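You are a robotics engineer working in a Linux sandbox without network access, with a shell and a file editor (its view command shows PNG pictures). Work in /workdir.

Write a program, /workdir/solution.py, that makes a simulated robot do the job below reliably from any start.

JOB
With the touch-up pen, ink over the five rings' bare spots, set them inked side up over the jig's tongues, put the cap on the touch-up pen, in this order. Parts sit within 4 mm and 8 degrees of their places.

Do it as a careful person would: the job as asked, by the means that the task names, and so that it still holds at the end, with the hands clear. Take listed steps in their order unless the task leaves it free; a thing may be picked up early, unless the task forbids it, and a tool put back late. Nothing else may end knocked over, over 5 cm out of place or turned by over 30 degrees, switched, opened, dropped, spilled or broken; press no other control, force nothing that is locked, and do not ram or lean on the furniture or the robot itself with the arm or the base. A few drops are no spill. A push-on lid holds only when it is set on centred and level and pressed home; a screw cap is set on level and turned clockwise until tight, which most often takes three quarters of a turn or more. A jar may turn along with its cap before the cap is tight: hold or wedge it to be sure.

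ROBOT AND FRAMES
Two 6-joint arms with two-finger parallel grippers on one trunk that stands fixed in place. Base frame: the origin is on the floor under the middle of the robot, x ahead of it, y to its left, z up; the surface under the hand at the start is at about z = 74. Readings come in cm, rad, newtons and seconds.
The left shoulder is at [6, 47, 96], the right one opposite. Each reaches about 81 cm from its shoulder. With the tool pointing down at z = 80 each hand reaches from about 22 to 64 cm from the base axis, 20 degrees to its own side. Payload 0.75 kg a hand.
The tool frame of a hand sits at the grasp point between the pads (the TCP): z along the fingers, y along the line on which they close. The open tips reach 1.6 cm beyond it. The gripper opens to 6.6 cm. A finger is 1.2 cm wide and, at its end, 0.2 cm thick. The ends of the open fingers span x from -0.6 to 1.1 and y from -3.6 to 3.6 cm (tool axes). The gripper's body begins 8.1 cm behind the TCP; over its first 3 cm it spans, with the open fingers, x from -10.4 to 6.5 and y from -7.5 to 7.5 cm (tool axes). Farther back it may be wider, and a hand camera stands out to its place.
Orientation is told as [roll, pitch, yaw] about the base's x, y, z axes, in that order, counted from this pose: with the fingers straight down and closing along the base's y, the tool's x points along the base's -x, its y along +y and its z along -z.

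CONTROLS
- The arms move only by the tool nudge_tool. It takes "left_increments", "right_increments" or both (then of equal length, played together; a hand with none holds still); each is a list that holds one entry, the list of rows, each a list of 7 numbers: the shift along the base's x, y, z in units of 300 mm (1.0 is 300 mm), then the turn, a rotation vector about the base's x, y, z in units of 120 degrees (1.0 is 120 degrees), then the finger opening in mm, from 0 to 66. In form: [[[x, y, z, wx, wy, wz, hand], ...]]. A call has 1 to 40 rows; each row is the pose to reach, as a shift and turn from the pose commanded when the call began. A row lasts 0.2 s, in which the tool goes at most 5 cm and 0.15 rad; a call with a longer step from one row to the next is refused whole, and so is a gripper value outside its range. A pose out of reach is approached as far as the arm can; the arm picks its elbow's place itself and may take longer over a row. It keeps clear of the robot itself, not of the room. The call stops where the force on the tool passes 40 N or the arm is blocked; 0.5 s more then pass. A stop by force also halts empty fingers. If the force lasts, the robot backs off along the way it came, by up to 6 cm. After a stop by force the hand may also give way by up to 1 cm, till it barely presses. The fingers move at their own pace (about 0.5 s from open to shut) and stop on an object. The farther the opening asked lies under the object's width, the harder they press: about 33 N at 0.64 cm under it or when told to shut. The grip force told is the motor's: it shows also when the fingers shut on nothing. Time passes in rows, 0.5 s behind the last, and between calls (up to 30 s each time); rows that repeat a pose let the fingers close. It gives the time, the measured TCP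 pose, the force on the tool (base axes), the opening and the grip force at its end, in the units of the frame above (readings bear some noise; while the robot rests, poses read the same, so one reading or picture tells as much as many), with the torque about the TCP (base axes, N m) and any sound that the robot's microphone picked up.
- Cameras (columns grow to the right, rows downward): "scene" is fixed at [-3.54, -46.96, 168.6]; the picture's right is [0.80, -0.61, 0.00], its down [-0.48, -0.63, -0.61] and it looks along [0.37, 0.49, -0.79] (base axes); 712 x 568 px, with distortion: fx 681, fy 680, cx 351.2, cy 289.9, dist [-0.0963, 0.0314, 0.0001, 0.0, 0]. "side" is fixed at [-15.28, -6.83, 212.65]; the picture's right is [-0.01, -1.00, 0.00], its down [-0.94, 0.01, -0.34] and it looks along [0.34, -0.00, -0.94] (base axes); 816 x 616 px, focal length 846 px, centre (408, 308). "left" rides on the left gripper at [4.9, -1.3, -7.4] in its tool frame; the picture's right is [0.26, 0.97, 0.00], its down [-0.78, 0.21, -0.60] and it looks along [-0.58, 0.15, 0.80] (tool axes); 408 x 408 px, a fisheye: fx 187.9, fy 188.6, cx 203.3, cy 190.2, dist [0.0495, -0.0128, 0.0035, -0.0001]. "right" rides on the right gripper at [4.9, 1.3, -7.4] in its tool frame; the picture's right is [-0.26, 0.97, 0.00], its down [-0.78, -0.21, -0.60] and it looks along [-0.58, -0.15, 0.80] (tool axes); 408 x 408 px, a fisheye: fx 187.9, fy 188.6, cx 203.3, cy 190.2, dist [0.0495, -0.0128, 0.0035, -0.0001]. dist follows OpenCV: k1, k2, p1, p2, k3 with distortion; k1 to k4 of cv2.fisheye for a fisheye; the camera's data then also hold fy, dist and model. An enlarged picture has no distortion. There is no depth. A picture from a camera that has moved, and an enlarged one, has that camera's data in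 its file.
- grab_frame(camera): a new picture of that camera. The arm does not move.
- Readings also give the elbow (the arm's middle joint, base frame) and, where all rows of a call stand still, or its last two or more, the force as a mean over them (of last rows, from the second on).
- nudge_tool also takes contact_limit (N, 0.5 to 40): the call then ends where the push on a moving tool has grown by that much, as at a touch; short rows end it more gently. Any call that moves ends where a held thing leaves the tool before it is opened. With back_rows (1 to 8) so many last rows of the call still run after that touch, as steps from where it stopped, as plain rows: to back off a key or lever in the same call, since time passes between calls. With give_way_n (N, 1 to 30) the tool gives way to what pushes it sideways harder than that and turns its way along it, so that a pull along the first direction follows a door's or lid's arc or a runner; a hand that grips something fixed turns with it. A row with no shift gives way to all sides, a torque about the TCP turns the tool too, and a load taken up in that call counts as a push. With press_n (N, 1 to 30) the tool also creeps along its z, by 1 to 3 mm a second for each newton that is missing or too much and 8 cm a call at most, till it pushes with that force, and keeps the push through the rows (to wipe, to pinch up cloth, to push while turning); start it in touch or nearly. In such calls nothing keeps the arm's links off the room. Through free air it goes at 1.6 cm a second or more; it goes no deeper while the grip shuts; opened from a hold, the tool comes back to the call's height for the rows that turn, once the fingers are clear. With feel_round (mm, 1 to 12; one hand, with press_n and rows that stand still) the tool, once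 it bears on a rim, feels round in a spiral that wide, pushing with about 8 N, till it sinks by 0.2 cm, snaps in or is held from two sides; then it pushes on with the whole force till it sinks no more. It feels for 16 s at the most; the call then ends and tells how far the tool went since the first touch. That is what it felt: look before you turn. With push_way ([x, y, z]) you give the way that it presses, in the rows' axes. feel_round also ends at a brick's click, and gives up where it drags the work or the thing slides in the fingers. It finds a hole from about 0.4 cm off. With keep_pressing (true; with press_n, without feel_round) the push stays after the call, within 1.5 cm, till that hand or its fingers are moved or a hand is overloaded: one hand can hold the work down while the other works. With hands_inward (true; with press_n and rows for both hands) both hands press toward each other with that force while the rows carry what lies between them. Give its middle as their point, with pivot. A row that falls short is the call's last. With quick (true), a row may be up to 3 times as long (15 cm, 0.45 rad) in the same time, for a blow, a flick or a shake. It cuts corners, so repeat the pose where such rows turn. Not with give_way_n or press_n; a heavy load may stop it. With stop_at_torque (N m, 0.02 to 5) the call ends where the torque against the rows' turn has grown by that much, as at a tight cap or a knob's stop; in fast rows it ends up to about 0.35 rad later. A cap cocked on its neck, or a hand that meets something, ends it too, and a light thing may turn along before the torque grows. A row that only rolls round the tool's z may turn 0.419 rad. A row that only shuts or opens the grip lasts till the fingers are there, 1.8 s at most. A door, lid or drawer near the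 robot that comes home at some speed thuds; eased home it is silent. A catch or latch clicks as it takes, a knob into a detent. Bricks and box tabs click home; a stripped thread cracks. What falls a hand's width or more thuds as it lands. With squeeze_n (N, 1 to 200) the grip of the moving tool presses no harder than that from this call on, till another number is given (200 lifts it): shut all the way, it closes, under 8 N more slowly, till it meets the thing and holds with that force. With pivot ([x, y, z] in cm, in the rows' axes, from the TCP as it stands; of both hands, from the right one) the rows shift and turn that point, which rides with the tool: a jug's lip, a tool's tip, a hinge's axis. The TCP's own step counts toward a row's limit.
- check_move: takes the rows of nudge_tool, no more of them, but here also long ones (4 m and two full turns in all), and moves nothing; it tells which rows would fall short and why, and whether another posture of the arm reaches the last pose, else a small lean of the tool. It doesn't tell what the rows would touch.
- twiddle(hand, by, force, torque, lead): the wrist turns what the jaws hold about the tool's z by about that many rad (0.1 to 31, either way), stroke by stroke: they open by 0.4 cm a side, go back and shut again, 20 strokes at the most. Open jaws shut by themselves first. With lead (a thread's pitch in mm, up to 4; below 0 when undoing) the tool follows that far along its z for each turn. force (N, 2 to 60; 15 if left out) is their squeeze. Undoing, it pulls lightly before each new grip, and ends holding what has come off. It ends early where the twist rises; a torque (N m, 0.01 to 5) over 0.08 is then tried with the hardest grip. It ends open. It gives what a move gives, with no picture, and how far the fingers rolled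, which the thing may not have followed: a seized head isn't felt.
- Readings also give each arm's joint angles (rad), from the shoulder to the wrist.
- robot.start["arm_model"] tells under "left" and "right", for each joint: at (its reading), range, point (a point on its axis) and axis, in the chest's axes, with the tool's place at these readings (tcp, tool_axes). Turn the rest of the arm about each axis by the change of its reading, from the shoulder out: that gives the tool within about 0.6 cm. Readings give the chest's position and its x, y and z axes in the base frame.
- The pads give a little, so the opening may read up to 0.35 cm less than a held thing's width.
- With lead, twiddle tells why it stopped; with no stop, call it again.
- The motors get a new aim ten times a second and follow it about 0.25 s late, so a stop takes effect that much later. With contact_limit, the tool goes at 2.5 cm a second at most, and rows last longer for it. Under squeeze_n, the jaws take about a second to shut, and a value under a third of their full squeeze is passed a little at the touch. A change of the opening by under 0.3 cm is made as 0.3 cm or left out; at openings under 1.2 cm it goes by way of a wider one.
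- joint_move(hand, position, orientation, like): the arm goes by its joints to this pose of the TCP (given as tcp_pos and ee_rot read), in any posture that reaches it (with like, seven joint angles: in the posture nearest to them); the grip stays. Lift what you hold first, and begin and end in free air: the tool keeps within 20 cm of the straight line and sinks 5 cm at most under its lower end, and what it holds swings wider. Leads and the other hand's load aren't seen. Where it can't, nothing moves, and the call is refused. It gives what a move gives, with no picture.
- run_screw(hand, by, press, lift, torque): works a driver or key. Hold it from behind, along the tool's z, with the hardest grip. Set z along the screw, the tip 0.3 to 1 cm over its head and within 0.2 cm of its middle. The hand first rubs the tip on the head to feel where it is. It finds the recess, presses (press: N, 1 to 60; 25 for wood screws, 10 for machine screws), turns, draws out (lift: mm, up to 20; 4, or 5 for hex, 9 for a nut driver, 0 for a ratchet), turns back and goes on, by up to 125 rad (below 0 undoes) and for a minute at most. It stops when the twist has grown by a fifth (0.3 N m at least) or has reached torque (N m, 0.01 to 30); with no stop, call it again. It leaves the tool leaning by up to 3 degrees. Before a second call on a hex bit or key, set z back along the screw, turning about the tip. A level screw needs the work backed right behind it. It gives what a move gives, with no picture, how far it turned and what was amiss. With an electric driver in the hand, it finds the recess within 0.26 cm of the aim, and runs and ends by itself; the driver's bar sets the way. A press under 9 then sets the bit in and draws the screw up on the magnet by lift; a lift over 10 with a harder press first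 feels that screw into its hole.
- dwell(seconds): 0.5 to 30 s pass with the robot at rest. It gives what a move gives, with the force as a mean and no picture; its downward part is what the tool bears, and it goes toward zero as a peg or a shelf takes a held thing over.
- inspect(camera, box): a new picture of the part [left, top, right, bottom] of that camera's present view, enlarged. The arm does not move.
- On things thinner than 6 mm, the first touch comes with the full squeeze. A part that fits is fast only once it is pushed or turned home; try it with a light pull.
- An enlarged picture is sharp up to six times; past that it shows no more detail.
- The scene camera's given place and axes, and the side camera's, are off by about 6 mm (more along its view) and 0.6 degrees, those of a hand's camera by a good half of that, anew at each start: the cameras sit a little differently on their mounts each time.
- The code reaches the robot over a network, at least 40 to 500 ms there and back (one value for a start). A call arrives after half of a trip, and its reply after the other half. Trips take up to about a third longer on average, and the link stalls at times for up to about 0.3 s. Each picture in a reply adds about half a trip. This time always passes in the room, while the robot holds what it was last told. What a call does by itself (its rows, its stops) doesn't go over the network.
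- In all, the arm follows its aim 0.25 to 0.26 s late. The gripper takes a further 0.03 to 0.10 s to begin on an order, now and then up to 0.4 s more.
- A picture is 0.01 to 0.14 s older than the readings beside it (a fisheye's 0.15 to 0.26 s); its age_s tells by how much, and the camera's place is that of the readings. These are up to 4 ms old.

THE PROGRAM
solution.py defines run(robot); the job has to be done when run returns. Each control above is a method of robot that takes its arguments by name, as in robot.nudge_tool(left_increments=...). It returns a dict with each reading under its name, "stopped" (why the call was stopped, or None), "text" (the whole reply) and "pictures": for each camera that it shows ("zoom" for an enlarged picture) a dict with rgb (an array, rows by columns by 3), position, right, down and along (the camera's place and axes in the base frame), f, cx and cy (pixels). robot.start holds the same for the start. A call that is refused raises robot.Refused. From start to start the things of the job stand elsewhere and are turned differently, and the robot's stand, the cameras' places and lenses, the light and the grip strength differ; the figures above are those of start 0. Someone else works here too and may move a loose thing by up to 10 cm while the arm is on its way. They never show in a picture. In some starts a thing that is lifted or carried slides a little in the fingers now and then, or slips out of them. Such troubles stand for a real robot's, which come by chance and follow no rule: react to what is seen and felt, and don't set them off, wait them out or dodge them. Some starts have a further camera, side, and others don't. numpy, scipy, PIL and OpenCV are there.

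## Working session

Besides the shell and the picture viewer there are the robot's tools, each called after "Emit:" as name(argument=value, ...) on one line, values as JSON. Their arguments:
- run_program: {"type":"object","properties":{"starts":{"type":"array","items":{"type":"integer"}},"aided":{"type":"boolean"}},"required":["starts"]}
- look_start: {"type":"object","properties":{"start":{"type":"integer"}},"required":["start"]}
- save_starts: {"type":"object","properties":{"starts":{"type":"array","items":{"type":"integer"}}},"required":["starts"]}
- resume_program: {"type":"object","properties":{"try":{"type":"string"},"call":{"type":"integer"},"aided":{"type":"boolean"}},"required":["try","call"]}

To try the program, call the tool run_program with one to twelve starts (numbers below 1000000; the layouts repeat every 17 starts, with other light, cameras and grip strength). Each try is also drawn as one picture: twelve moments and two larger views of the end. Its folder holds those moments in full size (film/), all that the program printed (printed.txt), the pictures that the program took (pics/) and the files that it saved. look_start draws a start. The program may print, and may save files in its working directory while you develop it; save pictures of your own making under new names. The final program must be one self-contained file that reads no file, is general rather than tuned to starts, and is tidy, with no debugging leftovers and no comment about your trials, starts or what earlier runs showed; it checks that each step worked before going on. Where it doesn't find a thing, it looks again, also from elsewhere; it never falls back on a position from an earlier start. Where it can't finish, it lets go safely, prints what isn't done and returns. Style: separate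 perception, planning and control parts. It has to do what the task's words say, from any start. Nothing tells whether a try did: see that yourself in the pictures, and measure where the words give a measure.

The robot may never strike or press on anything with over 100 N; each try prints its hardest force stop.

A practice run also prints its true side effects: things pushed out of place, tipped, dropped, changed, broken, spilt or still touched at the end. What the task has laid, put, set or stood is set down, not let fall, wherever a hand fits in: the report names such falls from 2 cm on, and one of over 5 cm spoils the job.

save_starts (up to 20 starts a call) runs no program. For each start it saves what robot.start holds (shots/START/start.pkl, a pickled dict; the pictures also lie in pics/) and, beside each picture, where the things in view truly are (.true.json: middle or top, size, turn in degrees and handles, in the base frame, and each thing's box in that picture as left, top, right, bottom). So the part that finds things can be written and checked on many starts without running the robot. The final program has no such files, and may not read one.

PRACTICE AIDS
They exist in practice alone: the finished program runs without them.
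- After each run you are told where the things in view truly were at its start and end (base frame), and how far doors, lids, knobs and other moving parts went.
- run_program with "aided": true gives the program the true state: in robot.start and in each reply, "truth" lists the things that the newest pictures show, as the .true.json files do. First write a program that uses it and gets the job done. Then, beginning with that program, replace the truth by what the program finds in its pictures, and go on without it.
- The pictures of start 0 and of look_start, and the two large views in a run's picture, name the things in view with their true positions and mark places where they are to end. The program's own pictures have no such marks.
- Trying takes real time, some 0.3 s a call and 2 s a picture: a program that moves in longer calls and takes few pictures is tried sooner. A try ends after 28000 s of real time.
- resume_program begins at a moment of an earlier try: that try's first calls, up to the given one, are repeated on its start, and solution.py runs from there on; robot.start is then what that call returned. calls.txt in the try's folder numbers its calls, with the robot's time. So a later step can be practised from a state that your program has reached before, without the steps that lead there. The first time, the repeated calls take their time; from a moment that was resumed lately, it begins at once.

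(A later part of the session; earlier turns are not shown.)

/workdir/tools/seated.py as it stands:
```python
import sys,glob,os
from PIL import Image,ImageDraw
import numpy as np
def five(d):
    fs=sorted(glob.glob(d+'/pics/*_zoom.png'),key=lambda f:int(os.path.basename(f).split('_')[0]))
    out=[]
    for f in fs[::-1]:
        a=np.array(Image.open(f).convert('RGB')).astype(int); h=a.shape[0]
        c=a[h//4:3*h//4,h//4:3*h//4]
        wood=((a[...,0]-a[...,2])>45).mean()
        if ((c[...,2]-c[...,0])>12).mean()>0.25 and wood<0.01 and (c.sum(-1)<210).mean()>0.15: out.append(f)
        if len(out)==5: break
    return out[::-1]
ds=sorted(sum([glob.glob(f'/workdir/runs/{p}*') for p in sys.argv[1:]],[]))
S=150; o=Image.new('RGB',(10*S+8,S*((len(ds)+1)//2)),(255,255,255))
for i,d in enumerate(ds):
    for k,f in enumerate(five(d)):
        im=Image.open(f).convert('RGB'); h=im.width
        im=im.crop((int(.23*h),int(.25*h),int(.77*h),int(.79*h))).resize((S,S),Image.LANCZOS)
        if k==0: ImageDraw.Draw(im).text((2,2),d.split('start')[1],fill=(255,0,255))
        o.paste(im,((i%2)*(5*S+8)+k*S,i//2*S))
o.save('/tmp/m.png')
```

Emit:
run_program(starts=[5006,5007,5008,5009,5010,5011,5012,5013,5014,5015,5016,5017])

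```text
start 5006: the program ran to its end; ended at 1026 s after 933 calls; force stops 0; side effects: none; picture: runs/081_start5006/film.png
truly, at the start (base frame, cm): touch-up pen middle [25.8, -18.6, 81.7], turned -90.0 degrees; drying jig middle [43.4, 14.0, 75.5], turned -90.0 degrees; coated ring middle [30.7, 39.4, 74.2], turned -125.0 degrees; coated ring middle [28.7, 32.6, 74.2], turned -2.0 degrees; coated ring middle [27.8, 14.7, 74.2], turned -93.0 degrees; coated ring middle [43.7, -16.9, 74.2], turned -144.0 degrees; coated ring middle [25.8, 1.2, 74.2], turned -172.0 degrees; pen cap middle [26.0, -12.4, 76.5], turned -90.0 degrees; pen holder middle [26.0, -15.3, 77.3], turned -90.0 degrees; drying leaflet middle [64.7, 11.7, 87.3], turned -75.0 degrees
truly, at the end (base frame, cm): touch-up pen middle [25.8, -18.7, 82.6], turned -96.0 degrees; drying jig middle [43.4, 14.0, 75.5], turned -90.0 degrees; coated ring middle [43.7, 29.2, 76.0], turned -89.0 degrees; coated ring middle [43.7, 21.6, 76.0], turned -90.0 degrees; coated ring middle [43.7, 14.0, 76.0], turned -90.0 degrees; coated ring middle [43.7, 6.4, 76.0], turned -91.0 degrees; coated ring middle [43.7, -1.2, 76.0], turned -89.0 degrees; ring bundle middle [39.7, -54.0, 76.1], turned -75.0 degrees; tray left inner wall middle [37.6, -66.7, 74.1], turned to 0.0 degrees (shut 90.0, open 0.0); tray left wall top middle [37.6, -69.5, 74.1], turned to 0.0 degrees (shut 90.0, open 0.0); tray left front ear middle [28.5, -72.2, 74.1], turned to 0.0 degrees (shut 90.0, open 0.0); tray left outer wall middle [37.6, -72.3, 74.1], turned to 0.0 degrees (shut 90.0, open 0.0); tray left back ear middle [46.7, -72.2, 74.1], turned to 0.0 degrees (shut 90.0, open 0.0); pen cap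 middle [25.8, -18.7, 76.6], turned -90.0 degrees; raw rectangle ring middle [41.8, 84.5, 76.5], turned -90.0 degrees; pen holder middle [26.0, -15.5, 77.3], turned -92.0 degrees
truly, parts that move: tray left inner wall turns from 90 (shut) to 0 (open) degrees: 0 at the start, 0 to 0 on the way, 0 at the end; tray left wall top turns from 90 (shut) to 0 (open) degrees: 0 at the start, 0 to 0 on the way, 0 at the end; tray left front ear turns from 90 (shut) to 0 (open) degrees: 0 at the start, 0 to 0 on the way, 0 at the end; tray left outer wall turns from 90 (shut) to 0 (open) degrees: 0 at the start, 0 to 0 on the way, 0 at the end; tray left back ear turns from 90 (shut) to 0 (open) degrees: 0 at the start, 0 to 0 on the way, 0 at the end; tray front wall turns from 90 (shut) to 0 (open) degrees: 0 at the start, 0 to 0 on the way, 0 at the end
Trying again: a ring did not go down over its tongue.
Trying again: a ring did not go down over its tongue.
Trying again: the right arm was stopped: stopped in row 6 (right hand): the held thing left the tool; the commanded pose is now the measured one.
Done.

start 5007: the program ran to its end; ended at 1120 s after 860 calls; force stops 0; side effects: none; picture: runs/081_start5007/film.png
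truly, at the start (base frame, cm): touch-up pen middle [51.4, -29.2, 81.7], turned -83.0 degrees; drying jig middle [58.4, 4.0, 75.5], turned -90.0 degrees; coated ring middle [50.3, 31.6, 74.2], turned 134.0 degrees; coated ring middle [35.1, -8.3, 74.2], turned 23.0 degrees; coated ring middle [47.7, 16.5, 74.2], turned -54.0 degrees; coated ring middle [38.6, -18.7, 74.2], turned 105.0 degrees; coated ring middle [45.1, -9.3, 74.2], turned 59.0 degrees; pen cap middle [50.8, -23.1, 76.5], turned -83.0 degrees; pen holder middle [51.1, -25.9, 77.3], turned -83.0 degrees
truly, at the end (base frame, cm): touch-up pen middle [51.4, -29.0, 82.6], turned -81.0 degrees; drying jig middle [58.4, 4.0, 75.5], turned -90.0 degrees; coated ring middle [58.7, 19.1, 76.0], turned -90.0 degrees; coated ring middle [58.6, 11.5, 76.0], turned -91.0 degrees; coated ring middle [58.6, 4.0, 76.0], turned -91.0 degrees; coated ring middle [58.6, -3.6, 76.0], turned -90.0 degrees; coated ring middle [58.6, -11.2, 76.0], turned -91.0 degrees; ring bundle middle [54.6, -64.0, 76.1], turned -75.0 degrees; pen cap middle [51.4, -29.0, 76.6], turned -84.0 degrees; pen holder middle [51.1, -25.9, 77.3], turned -85.0 degrees
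Done.

start 5008: the program ran to its end; ended at 1112 s after 888 calls; force stops 0; side effects: none; picture: runs/081_start5008/film.png
truly, at the start (base frame, cm): touch-up pen middle [42.2, -25.1, 81.7], turned -81.0 degrees; drying jig middle [48.4, 14.0, 75.5], turned -90.0 degrees; coated ring middle [34.1, 3.7, 74.2], turned 169.0 degrees; coated ring middle [38.0, 38.8, 74.2], turned 90.0 degrees; coated ring middle [30.3, -9.1, 74.2], turned 121.0 degrees; coated ring middle [39.6, -5.5, 74.2], turned 42.0 degrees; coated ring middle [29.7, 21.6, 74.2], turned 126.0 degrees; pen cap middle [41.3, -19.0, 76.5], turned -81.0 degrees; pen holder middle [41.8, -21.9, 77.3], turned -81.0 degrees
truly, at the end (base frame, cm): touch-up pen middle [42.0, -25.1, 82.6], turned -67.0 degrees; drying jig middle [48.4, 14.0, 75.5], turned -90.0 degrees; coated ring middle [48.7, 29.2, 76.0], turned -90.0 degrees; coated ring middle [48.6, 21.6, 76.0], turned -90.0 degrees; coated ring middle [48.7, 13.9, 76.0], turned -90.0 degrees; coated ring middle [48.7, 6.3, 76.0], turned -90.0 degrees; coated ring middle [48.7, -1.2, 76.0], turned -90.0 degrees; ring bundle middle [44.6, -54.0, 76.1], turned -75.0 degrees; tray left inner wall middle [42.6, -66.7, 74.1], turned to 0.0 degrees (shut 90.0, open 0.0); tray left front ear middle [33.5, -72.2, 74.1], turned to 0.0 degrees (shut 90.0, open 0.0); tray left wall top middle [42.6, -69.5, 74.1], turned to 0.0 degrees (shut 90.0, open 0.0); tray left outer wall middle [42.6, -72.3, 74.1], turned to 0.0 degrees (shut 90.0, open 0.0); pen cap middle [42.1, -25.1, 76.7], turned -86.0 degrees; pen holder middle [41.6, -22.0, 77.3], turned -82.0 degrees; tray left back ear middle [51.6, -72.2, 74.1], turned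 to 0.0 degrees (shut 90.0, open 0.0); raw slider middle [33.9, 84.5, 76.5], turned -90.0 degrees
truly, parts that move: tray left inner wall turns from 90 (shut) to 0 (open) degrees: 0 at the start, 0 to 0 on the way, 0 at the end; tray left front ear turns from 90 (shut) to 0 (open) degrees: 0 at the start, 0 to 0 on the way, 0 at the end; tray left wall top turns from 90 (shut) to 0 (open) degrees: 0 at the start, 0 to 0 on the way, 0 at the end; tray left outer wall turns from 90 (shut) to 0 (open) degrees: 0 at the start, 0 to 0 on the way, 0 at the end; tray left back ear turns from 90 (shut) to 0 (open) degrees: 0 at the start, 0 to 0 on the way, 0 at the end; tray front wall turns from 90 (shut) to 0 (open) degrees: 0 at the start, 0 to 0 on the way, 0 at the end
Trying again: a ring did not go down over its tongue.
Trying again: a ring did not go down over its tongue.
Done.

start 5009: the program ran to its end; ended at 1086 s after 956 calls; force stops 0; side effects: none; picture: runs/081_start5009/film.png
truly, at the start (base frame, cm): touch-up pen middle [37.8, -6.3, 81.7], turned -60.0 degrees; drying jig middle [43.4, 24.0, 75.5], turned -90.0 degrees; coated ring middle [29.3, 30.8, 74.2], turned 21.0 degrees; coated ring middle [32.2, 44.4, 74.2], turned 129.0 degrees; coated ring middle [23.0, 13.7, 74.2], turned 171.0 degrees; coated ring middle [31.0, 15.4, 74.2], turned -158.0 degrees; coated ring middle [48.4, -16.0, 74.2], turned -161.0 degrees; pen holder middle [36.2, -3.4, 77.3], turned -60.0 degrees; pen cap middle [34.8, -0.9, 76.5], turned -60.0 degrees; drying leaflet middle [67.5, 22.9, 87.3], turned -84.0 degrees; lot basket middle [69.6, -18.0, 77.5], turned -86.0 degrees
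truly, at the end (base frame, cm): touch-up pen middle [37.8, -6.0, 82.6], turned -55.0 degrees; drying jig middle [43.4, 24.0, 75.5], turned -90.0 degrees; coated ring middle [43.7, 39.2, 76.0], turned -90.0 degrees; coated ring middle [43.6, 31.6, 76.0], turned -89.0 degrees; coated ring middle [43.6, 24.0, 76.0], turned -89.0 degrees; coated ring middle [43.7, 16.4, 76.0], turned -90.0 degrees; coated ring middle [43.7, 8.8, 76.0], turned -90.0 degrees; ring bundle middle [39.7, -44.0, 76.1], turned -75.0 degrees; tray left inner wall middle [37.6, -56.7, 74.1], turned to 0.0 degrees (shut 90.0, open 0.0); tray left front ear middle [28.5, -62.2, 74.1], turned to 0.0 degrees (shut 90.0, open 0.0); tray left wall top middle [37.6, -59.5, 74.1], turned to 0.0 degrees (shut 90.0, open 0.0); tray left outer wall middle [37.6, -62.3, 74.1], turned to 0.0 degrees (shut 90.0, open 0.0); tray left back ear middle [46.7, -62.2, 74.1], turned to 0.0 degrees (shut 90.0, open 0.0); tray front wall middle [28.4, -75.0, 74.1], turned to 0.0 degrees (shut 90.0, open 0.0); tray middle [37.6, -75.0, 74.1], turned -90.0 degrees; tray back wall middle [46.8, -75.0, 74.1], turned to -0.0 degrees (shut 90.0, open 0.0)
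truly, parts that move: tray left inner wall turns from 90 (shut) to 0 (open) degrees: 0 at the start, 0 to 0 on the way, 0 at the end; tray left front ear turns from 90 (shut) to 0 (open) degrees: 0 at the start, 0 to 0 on the way, 0 at the end; tray left wall top turns from 90 (shut) to 0 (open) degrees: 0 at the start, 0 to 0 on the way, 0 at the end; tray left outer wall turns from 90 (shut) to 0 (open) degrees: 0 at the start, 0 to 0 on the way, 0 at the end; tray left back ear turns from 90 (shut) to 0 (open) degrees: 0 at the start, 0 to 0 on the way, 0 at the end; tray front wall turns from 90 (shut) to 0 (open) degrees: 0 at the start, 0 to 0 on the way, 0 at the end; tray back wall turns from 90 (shut) to 0 (open) degrees: -0 at the start, -0 to -0 on the way, -0 at the end
Trying again: the pen does not reach a ring.
Trying again: the left arm was stopped: stopped in row 9 (left hand): the held thing left the tool; the commanded pose is now the measured one.
Trying again: a ring is not where it was.
Done.

start 5010: the program ran to its end; ended at 1009 s after 798 calls; force stops 0; side effects: none; picture: runs/081_start5010/film.png
truly, at the start (base frame, cm): touch-up pen middle [32.3, -20.3, 81.7], turned -63.0 degrees; drying jig middle [48.4, 14.0, 75.5], turned -90.0 degrees; coated ring middle [34.5, 24.2, 74.2], turned -153.0 degrees; coated ring middle [38.9, 5.2, 74.2], turned 80.0 degrees; coated ring middle [25.0, 19.1, 74.2], turned 94.0 degrees; coated ring middle [31.2, 2.7, 74.2], turned -28.0 degrees; coated ring middle [56.7, -11.4, 74.2], turned -53.0 degrees; pen cap middle [29.6, -14.7, 76.5], turned -63.0 degrees; pen holder middle [30.9, -17.3, 77.3], turned -63.0 degrees; drying leaflet middle [71.0, 22.3, 87.3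], turned -78.0 degrees
truly, at the end (base frame, cm): touch-up pen middle [32.4, -20.0, 82.6], turned -60.0 degrees; drying jig middle [48.4, 14.0, 75.5], turned -90.0 degrees; coated ring middle [48.7, 29.2, 76.0], turned -90.0 degrees; coated ring middle [48.7, 21.6, 76.0], turned -90.0 degrees; coated ring middle [48.6, 14.0, 76.0], turned -90.0 degrees; coated ring middle [48.7, 6.4, 76.0], turned -89.0 degrees; coated ring middle [48.6, -1.2, 76.0], turned -90.0 degrees; ring bundle middle [44.7, -54.0, 76.1], turned -75.0 degrees; tray left inner wall middle [42.6, -66.7, 74.1], turned to 0.0 degrees (shut 90.0, open 0.0); tray left front ear middle [33.5, -72.2, 74.1], turned to 0.0 degrees (shut 90.0, open 0.0); tray left wall top middle [42.6, -69.5, 74.1], turned to 0.0 degrees (shut 90.0, open 0.0); tray left outer wall middle [42.6, -72.3, 74.1], turned to 0.0 degrees (shut 90.0, open 0.0); pen cap middle [32.4, -20.0, 76.6], turned -61.0 degrees; tray left back ear middle [51.7, -72.2, 74.1], turned to 0.0 degrees (shut 90.0, open 0.0); raw slider middle [33.9, 84.5, 76.5], turned -90.0 degrees; pen holder middle [31.0, -17.3, 77.3], turned -63.0 degrees
truly, parts that move: tray left inner wall turns from 90 (shut) to 0 (open) degrees: 0 at the start, 0 to 0 on the way, 0 at the end; tray left front ear turns from 90 (shut) to 0 (open) degrees: 0 at the start, 0 to 0 on the way, 0 at the end; tray left wall top turns from 90 (shut) to 0 (open) degrees: 0 at the start, 0 to 0 on the way, 0 at the end; tray left outer wall turns from 90 (shut) to 0 (open) degrees: 0 at the start, 0 to 0 on the way, 0 at the end; tray left back ear turns from 90 (shut) to 0 (open) degrees: 0 at the start, 0 to 0 on the way, 0 at the end; tray front wall turns from 90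 (shut) to 0 (open) degrees: 0 at the start, 0 to 0 on the way, 0 at the end
Trying again: a ring did not go down over its tongue.
Done.

start 5011: the program ran to its end; ended at 1220 s after 778 calls; force stops 0; side effects: none; picture: runs/081_start5011/film.png
truly, at the start (base frame, cm): touch-up pen middle [49.4, -8.2, 81.7], turned -73.0 degrees; drying jig middle [53.4, 24.0, 75.5], turned -90.0 degrees; coated ring middle [44.0, 36.9, 74.2], turned 70.0 degrees; coated ring middle [42.5, 8.8, 74.2], turned -10.0 degrees; coated ring middle [45.6, 16.4, 74.2], turned -68.0 degrees; coated ring middle [33.1, 15.0, 74.2], turned 106.0 degrees; coated ring middle [33.9, 1.4, 74.2], turned -49.0 degrees; pen holder middle [48.6, -5.0, 77.3], turned -73.0 degrees; pen cap middle [47.7, -2.2, 76.5], turned -73.0 degrees
truly, at the end (base frame, cm): touch-up pen middle [49.3, -8.0, 82.6], turned -81.0 degrees; drying jig middle [53.4, 24.0, 75.5], turned -90.0 degrees; coated ring middle [53.7, 39.2, 76.0], turned -90.0 degrees; coated ring middle [53.7, 31.6, 76.0], turned -90.0 degrees; coated ring middle [53.7, 24.0, 76.0], turned -90.0 degrees; coated ring middle [53.7, 16.4, 76.0], turned -90.0 degrees; coated ring middle [53.7, 8.8, 76.0], turned -90.0 degrees; tray left front ear middle [38.5, -62.2, 74.1], turned to 0.0 degrees (shut 90.0, open 0.0); ring bundle middle [49.7, -44.0, 76.1], turned -75.0 degrees; tray left inner wall middle [47.6, -56.7, 74.1], turned to 0.0 degrees (shut 90.0, open 0.0); tray left wall top middle [47.6, -59.5, 74.1], turned to 0.0 degrees (shut 90.0, open 0.0); tray left outer wall middle [47.6, -62.3, 74.1], turned to 0.0 degrees (shut 90.0, open 0.0); tray front wall middle [38.4, -75.0, 74.1],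 turned to 0.0 degrees (shut 90.0, open 0.0); tray left back ear middle [56.7, -62.2, 74.1], turned to 0.0 degrees (shut 90.0, open 0.0); tray middle [47.6, -75.0, 74.1], turned -90.0 degrees
truly, parts that move: tray left front ear turns from 90 (shut) to 0 (open) degrees: 0 at the start, 0 to 0 on the way, 0 at the end; tray left inner wall turns from 90 (shut) to 0 (open) degrees: 0 at the start, 0 to 0 on the way, 0 at the end; tray left wall top turns from 90 (shut) to 0 (open) degrees: 0 at the start, 0 to 0 on the way, 0 at the end; tray left outer wall turns from 90 (shut) to 0 (open) degrees: 0 at the start, 0 to 0 on the way, 0 at the end; tray front wall turns from 90 (shut) to 0 (open) degrees: 0 at the start, 0 to 0 on the way, 0 at the end; tray left back ear turns from 90 (shut) to 0 (open) degrees: 0 at the start, 0 to 0 on the way, 0 at the end
Done.

start 5012: the program ran to its end; ended at 1383 s after 1092 calls; force stops 0; side effects: none; picture: runs/081_start5012/film.png
truly, at the start (base frame, cm): touch-up pen middle [38.0, -17.9, 81.7], turned -108.0 degrees; drying jig middle [53.4, 14.0, 75.5], turned -90.0 degrees; coated ring middle [34.5, 7.0, 74.2], turned 133.0 degrees; coated ring middle [44.3, 48.8, 74.2], turned -6.0 degrees; coated ring middle [44.3, 13.6, 74.2], turned 138.0 degrees; coated ring middle [41.8, -1.2, 74.2], turned 14.0 degrees; coated ring middle [41.3, -28.3, 74.2], turned -47.0 degrees; pen holder middle [39.1, -14.8, 77.3], turned -108.0 degrees; pen cap middle [40.0, -12.1, 76.5], turned -108.0 degrees; drying leaflet middle [70.9, 20.7, 87.3], turned -89.0 degrees
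truly, at the end (base frame, cm): touch-up pen middle [38.1, -17.9, 82.6], turned -106.0 degrees; drying jig middle [53.4, 14.0, 75.5], turned -90.0 degrees; coated ring middle [53.7, 29.1, 76.0], turned -90.0 degrees; coated ring middle [53.6, 21.6, 76.0], turned -90.0 degrees; coated ring middle [53.7, 14.0, 76.0], turned -90.0 degrees; coated ring middle [53.6, 6.4, 76.0], turned -89.0 degrees; coated ring middle [53.7, -1.3, 76.0], turned -90.0 degrees; ring bundle middle [49.6, -54.0, 76.1], turned -75.0 degrees; tray left front ear middle [38.5, -72.2, 74.1], turned to 0.0 degrees (shut 90.0, open 0.0); tray left inner wall middle [47.6, -66.7, 74.1], turned to 0.0 degrees (shut 90.0, open 0.0); tray left wall top middle [47.6, -69.5, 74.1], turned to 0.0 degrees (shut 90.0, open 0.0); tray left outer wall middle [47.6, -72.3, 74.1], turned to 0.0 degrees (shut 90.0, open 0.0)
truly, parts that move: tray left front ear turns from 90 (shut) to 0 (open) degrees: 0 at the start, 0 to 0 on the way, 0 at the end; tray left inner wall turns from 90 (shut) to 0 (open) degrees: 0 at the start, 0 to 0 on the way, 0 at the end; tray left wall top turns from 90 (shut) to 0 (open) degrees: 0 at the start, 0 to 0 on the way, 0 at the end; tray left outer wall turns from 90 (shut) to 0 (open) degrees: 0 at the start, 0 to 0 on the way, 0 at the end
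Trying again: the pen did not go into its hole.
Done.

start 5013: the program ran to its end; ended at 1030 s after 905 calls; force stops 0; side effects: none; picture: runs/081_start5013/film.png
truly, at the start (base frame, cm): touch-up pen middle [37.7, -33.6, 81.7], turned -90.0 degrees; drying jig middle [53.3, -1.0, 75.5], turned -90.0 degrees; coated ring middle [39.9, 5.7, 74.2], turned 176.0 degrees; coated ring middle [32.0, 1.2, 74.2], turned -149.0 degrees; coated ring middle [57.8, 24.5, 74.2], turned -65.0 degrees; coated ring middle [44.0, -4.6, 74.2], turned -92.0 degrees; coated ring middle [42.1, -17.2, 74.2], turned -169.0 degrees; pen cap middle [37.8, -27.5, 76.5], turned -90.0 degrees; pen holder middle [37.8, -30.3, 77.3], turned -90.0 degrees
truly, at the end (base frame, cm): touch-up pen middle [37.7, -33.6, 82.6], turned -92.0 degrees; drying jig middle [53.3, -1.0, 75.5], turned -90.0 degrees; coated ring middle [53.7, 14.1, 76.0], turned -90.0 degrees; coated ring middle [53.6, 6.6, 76.0], turned -90.0 degrees; coated ring middle [53.7, -0.9, 76.0], turned -92.0 degrees; coated ring middle [53.6, -8.6, 76.0], turned -90.0 degrees; coated ring middle [53.6, -16.3, 76.0], turned -90.0 degrees; pen cap middle [37.7, -33.6, 76.6], turned -93.0 degrees; raw slider middle [38.9, 69.5, 76.5], turned -90.0 degrees; pen holder middle [37.8, -30.4, 77.3], turned -91.0 degrees; raw rectangle ring middle [43.2, 69.5, 76.5], turned -90.0 degrees; raw d-ring middle [47.5, 69.5, 76.6], turned -90.0 degrees; ring bundle middle [49.6, -69.0, 76.1], turned -75.0 degrees; raw rectangle ring middle [51.8, 69.5, 76.5], turned -90.0 degrees; casting holder middle [49.6, 69.5, 74.8], turned -90.0 degrees; raw slider middle [56.1, 69.5, 76.5], turned -90.0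 degrees
Trying again: a ring did not go down over its tongue.
Done.

start 5014: the program ran to its end; ended at 1287 s after 929 calls; force stops 0; side effects: none; picture: runs/081_start5014/film.png
truly, at the start (base frame, cm): touch-up pen middle [48.2, -31.7, 81.7], turned -67.0 degrees; drying jig middle [53.3, -1.0, 75.5], turned -90.0 degrees; coated ring middle [45.9, 29.0, 74.2], turned -78.0 degrees; coated ring middle [33.0, -15.5, 74.2], turned 16.0 degrees; coated ring middle [38.0, -3.4, 74.2], turned 112.0 degrees; coated ring middle [40.7, 13.3, 74.2], turned 111.0 degrees; coated ring middle [37.2, -36.7, 74.2], turned -99.0 degrees; pen cap middle [45.9, -26.0, 76.5], turned -67.0 degrees; pen holder middle [47.0, -28.7, 77.3], turned -67.0 degrees
truly, at the end (base frame, cm): touch-up pen middle [48.2, -31.6, 82.6], turned -74.0 degrees; drying jig middle [53.3, -1.0, 75.5], turned -90.0 degrees; coated ring middle [53.6, 14.1, 76.0], turned -90.0 degrees; coated ring middle [53.6, 6.6, 76.0], turned -90.0 degrees; coated ring middle [53.6, -1.0, 76.0], turned -89.0 degrees; coated ring middle [53.7, -8.6, 76.0], turned -90.0 degrees; coated ring middle [53.6, -16.2, 76.0], turned -90.0 degrees; raw slider middle [38.9, 69.5, 76.5], turned -90.0 degrees; raw rectangle ring middle [43.2, 69.5, 76.5], turned -90.0 degrees; raw d-ring middle [47.5, 69.5, 76.6], turned -90.0 degrees; ring bundle middle [49.6, -69.0, 76.1], turned -75.0 degrees; pen cap middle [48.2, -31.6, 76.7], turned -66.0 degrees; pen holder middle [47.0, -28.8, 77.3], turned -66.0 degrees; casting holder middle [49.6, 69.5, 74.8], turned -90.0 degrees; raw rectangle ring middle [51.8, 69.5, 76.5], turned -90.0 degrees; raw slider middle [56.1, 69.5, 76.5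], turned -90.0 degrees
Done.

start 5015: the program ran to its end; ended at 836 s after 738 calls; force stops 0; side effects: none; picture: runs/081_start5015/film.png
truly, at the start (base frame, cm): touch-up pen middle [40.3, -33.3, 81.7], turned -101.0 degrees; drying jig middle [43.4, 4.0, 75.5], turned -90.0 degrees; coated ring middle [32.3, 22.8, 74.2], turned -115.0 degrees; coated ring middle [33.2, -17.9, 74.2], turned -4.0 degrees; coated ring middle [33.6, 5.6, 74.2], turned 152.0 degrees; coated ring middle [26.1, -3.3, 74.2], turned -51.0 degrees; coated ring middle [26.0, -19.6, 74.2], turned -13.0 degrees; pen holder middle [41.1, -30.1, 77.3], turned -101.0 degrees; pen cap middle [41.6, -27.2, 76.5], turned -101.0 degrees; drying leaflet middle [65.4, 16.3, 87.3], turned -97.0 degrees; ring bundle middle [39.6, -64.0, 76.1], turned -75.0 degrees; lot basket middle [69.6, -38.0, 77.5], turned -86.0 degrees
truly, at the end (base frame, cm): touch-up pen middle [40.5, -33.2, 82.6], turned -103.0 degrees; drying jig middle [43.4, 4.0, 75.5], turned -90.0 degrees; coated ring middle [43.6, 19.2, 76.0], turned -90.0 degrees; coated ring middle [43.6, 11.6, 76.0], turned -91.0 degrees; coated ring middle [43.7, 3.9, 76.0], turned -90.0 degrees; coated ring middle [43.7, -3.6, 76.0], turned -90.0 degrees; coated ring middle [43.7, -11.2, 76.0], turned -90.0 degrees; ring bundle middle [39.6, -64.0, 76.1], turned -75.0 degrees; pen cap middle [40.6, -33.2, 76.6], turned -102.0 degrees; raw slider middle [28.9, 74.5, 76.5], turned -90.0 degrees; raw rectangle ring middle [33.2, 74.5, 76.5], turned -90.0 degrees; raw d-ring middle [37.5, 74.5, 76.6], turned -90.0 degrees; pen holder middle [41.1, -30.1, 77.3], turned -101.0 degrees; raw rectangle ring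 middle [41.8, 74.5, 76.5], turned -90.0 degrees; casting holder middle [39.6, 74.5, 74.8], turned -90.0 degrees; raw slider middle [46.1, 74.5, 76.5], turned -90.0 degrees
truly, parts that move: tray left inner wall turns from 90 (shut) to 0 (open) degrees: 0 at the start, 0 to 0 on the way, 0 at the end; tray left wall top turns from 90 (shut) to 0 (open) degrees: 0 at the start, 0 to 0 on the way, 0 at the end; tray left front ear turns from 90 (shut) to 0 (open) degrees: 0 at the start, 0 to 0 on the way, 0 at the end; tray left outer wall turns from 90 (shut) to 0 (open) degrees: 0 at the start, 0 to 0 on the way, 0 at the end
Done.

start 5016: the program ran to its end; ended at 918 s after 831 calls; force stops 0; side effects: none; picture: runs/081_start5016/film.png
truly, at the start (base frame, cm): touch-up pen middle [30.6, -14.6, 81.7], turned -74.0 degrees; drying jig middle [48.4, 19.0, 75.5], turned -90.0 degrees; coated ring middle [30.6, 39.0, 74.2], turned -63.0 degrees; coated ring middle [41.0, 45.7, 74.2], turned 62.0 degrees; coated ring middle [38.5, 22.5, 74.2], turned -70.0 degrees; coated ring middle [27.1, 9.7, 74.2], turned 57.0 degrees; coated ring middle [41.7, 4.4, 74.2], turned 115.0 degrees; pen cap middle [29.0, -8.6, 76.5], turned -74.0 degrees; pen holder middle [29.8, -11.4, 77.3], turned -74.0 degrees; drying leaflet middle [72.6, 32.9, 87.3], turned -87.0 degrees
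truly, at the end (base frame, cm): touch-up pen middle [30.6, -14.5, 82.6], turned -78.0 degrees; drying jig middle [48.4, 19.0, 75.5], turned -90.0 degrees; coated ring middle [48.6, 34.2, 76.0], turned -90.0 degrees; coated ring middle [48.7, 26.5, 76.0], turned -90.0 degrees; coated ring middle [48.7, 19.0, 76.0], turned -90.0 degrees; coated ring middle [48.6, 11.4, 76.0], turned -90.0 degrees; coated ring middle [48.6, 3.7, 76.0], turned -90.0 degrees; ring bundle middle [44.6, -49.0, 76.1], turned -75.0 degrees; tray left front ear middle [33.5, -67.2, 74.1], turned to 0.0 degrees (shut 90.0, open 0.0); tray left inner wall middle [42.6, -61.7, 74.1], turned to 0.0 degrees (shut 90.0, open 0.0); tray left wall top middle [42.6, -64.5, 74.1], turned to 0.0 degrees (shut 90.0, open 0.0); tray left outer wall middle [42.6, -67.3, 74.1], turned to 0.0 degrees (shut 90.0, open 0.0); tray front wall middle [33.4, -80.0, 74.1], turned to 0.0 degrees (shut 90.0, open 0.0); tray left back ear middle [51.6, -67.2, 74.1], turned to 0.0 degrees (shut 90.0, open 0.0); tray middle [42.6, -80.0, 74.1], turned -90.0 degrees
truly, parts that move: tray left front ear turns from 90 (shut) to 0 (open) degrees: 0 at the start, 0 to 0 on the way, 0 at the end; tray left inner wall turns from 90 (shut) to 0 (open) degrees: 0 at the start, 0 to 0 on the way, 0 at the end; tray left wall top turns from 90 (shut) to 0 (open) degrees: 0 at the start, 0 to 0 on the way, 0 at the end; tray left outer wall turns from 90 (shut) to 0 (open) degrees: 0 at the start, 0 to 0 on the way, 0 at the end; tray left back ear turns from 90 (shut) to 0 (open) degrees: 0 at the start, 0 to 0 on the way, 0 at the end; tray front wall turns from 90 (shut) to 0 (open) degrees: 0 at the start, 0 to 0 on the way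, 0 at the end
Done.

start 5017: the program ran to its end; ended at 1177 s after 834 calls; force stops 0; side effects: none; picture: runs/081_start5017/film.png
truly, at the start (base frame, cm): touch-up pen middle [46.7, -18.8, 81.7], turned -72.0 degrees; drying jig middle [48.4, 14.0, 75.5], turned -90.0 degrees; coated ring middle [40.5, 16.0, 74.2], turned 164.0 degrees; coated ring middle [38.7, 2.5, 74.2], turned -115.0 degrees; coated ring middle [31.6, -15.1, 74.2], turned 29.0 degrees; coated ring middle [30.7, 24.1, 74.2], turned -61.0 degrees; coated ring middle [27.2, -4.2, 74.2], turned -124.0 degrees; pen holder middle [45.8, -15.6, 77.3], turned -72.0 degrees; pen cap middle [44.9, -12.8, 76.5], turned -72.0 degrees; ring bundle middle [44.6, -54.0, 76.1], turned -75.0 degrees; drying leaflet middle [72.5, 8.8, 87.3], turned -94.0 degrees
truly, at the end (base frame, cm): touch-up pen middle [46.7, -18.5, 82.6], turned -67.0 degrees; drying jig middle [48.4, 14.0, 75.5], turned -90.0 degrees; coated ring middle [48.7, 29.2, 76.0], turned -90.0 degrees; coated ring middle [48.6, 21.6, 76.0], turned -90.0 degrees; coated ring middle [48.6, 14.0, 76.0], turned -91.0 degrees; coated ring middle [48.7, 6.4, 76.0], turned -90.0 degrees; coated ring middle [48.7, -1.2, 76.0], turned -90.0 degrees; ring bundle middle [44.6, -54.0, 76.1], turned -75.0 degrees; tray left inner wall middle [42.6, -66.7, 74.1], turned to 0.0 degrees (shut 90.0, open 0.0); tray left front ear middle [33.5, -72.2, 74.1], turned to 0.0 degrees (shut 90.0, open 0.0); tray left outer wall middle [42.6, -72.3, 74.1], turned to 0.0 degrees (shut 90.0, open 0.0); raw slider middle [33.9, 84.5, 76.5], turned -90.0 degrees; tray left back ear middle [51.6, -72.2, 74.1], turned to 0.0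 degrees (shut 90.0, open 0.0); raw rectangle ring middle [38.2, 84.5, 76.5], turned -90.0 degrees; raw d-ring middle [42.5, 84.5, 76.6], turned -90.0 degrees
truly, parts that move: tray left inner wall turns from 90 (shut) to 0 (open) degrees: 0 at the start, 0 to 0 on the way, 0 at the end; tray left front ear turns from 90 (shut) to 0 (open) degrees: 0 at the start, 0 to 0 on the way, 0 at the end; tray left wall top turns from 90 (shut) to 0 (open) degrees: 0 at the start, 0 to 0 on the way, 0 at the end; tray left outer wall turns from 90 (shut) to 0 (open) degrees: 0 at the start, 0 to 0 on the way, 0 at the end; tray left back ear turns from 90 (shut) to 0 (open) degrees: 0 at the start, 0 to 0 on the way, 0 at the end; tray front wall turns from 90 (shut) to 0 (open) degrees: 0 at the start, 0 to 0 on the way, 0 at the end
Done.
```

```bash
cd /workdir && python tools/seated.py 081
```

```text
(no output)
```

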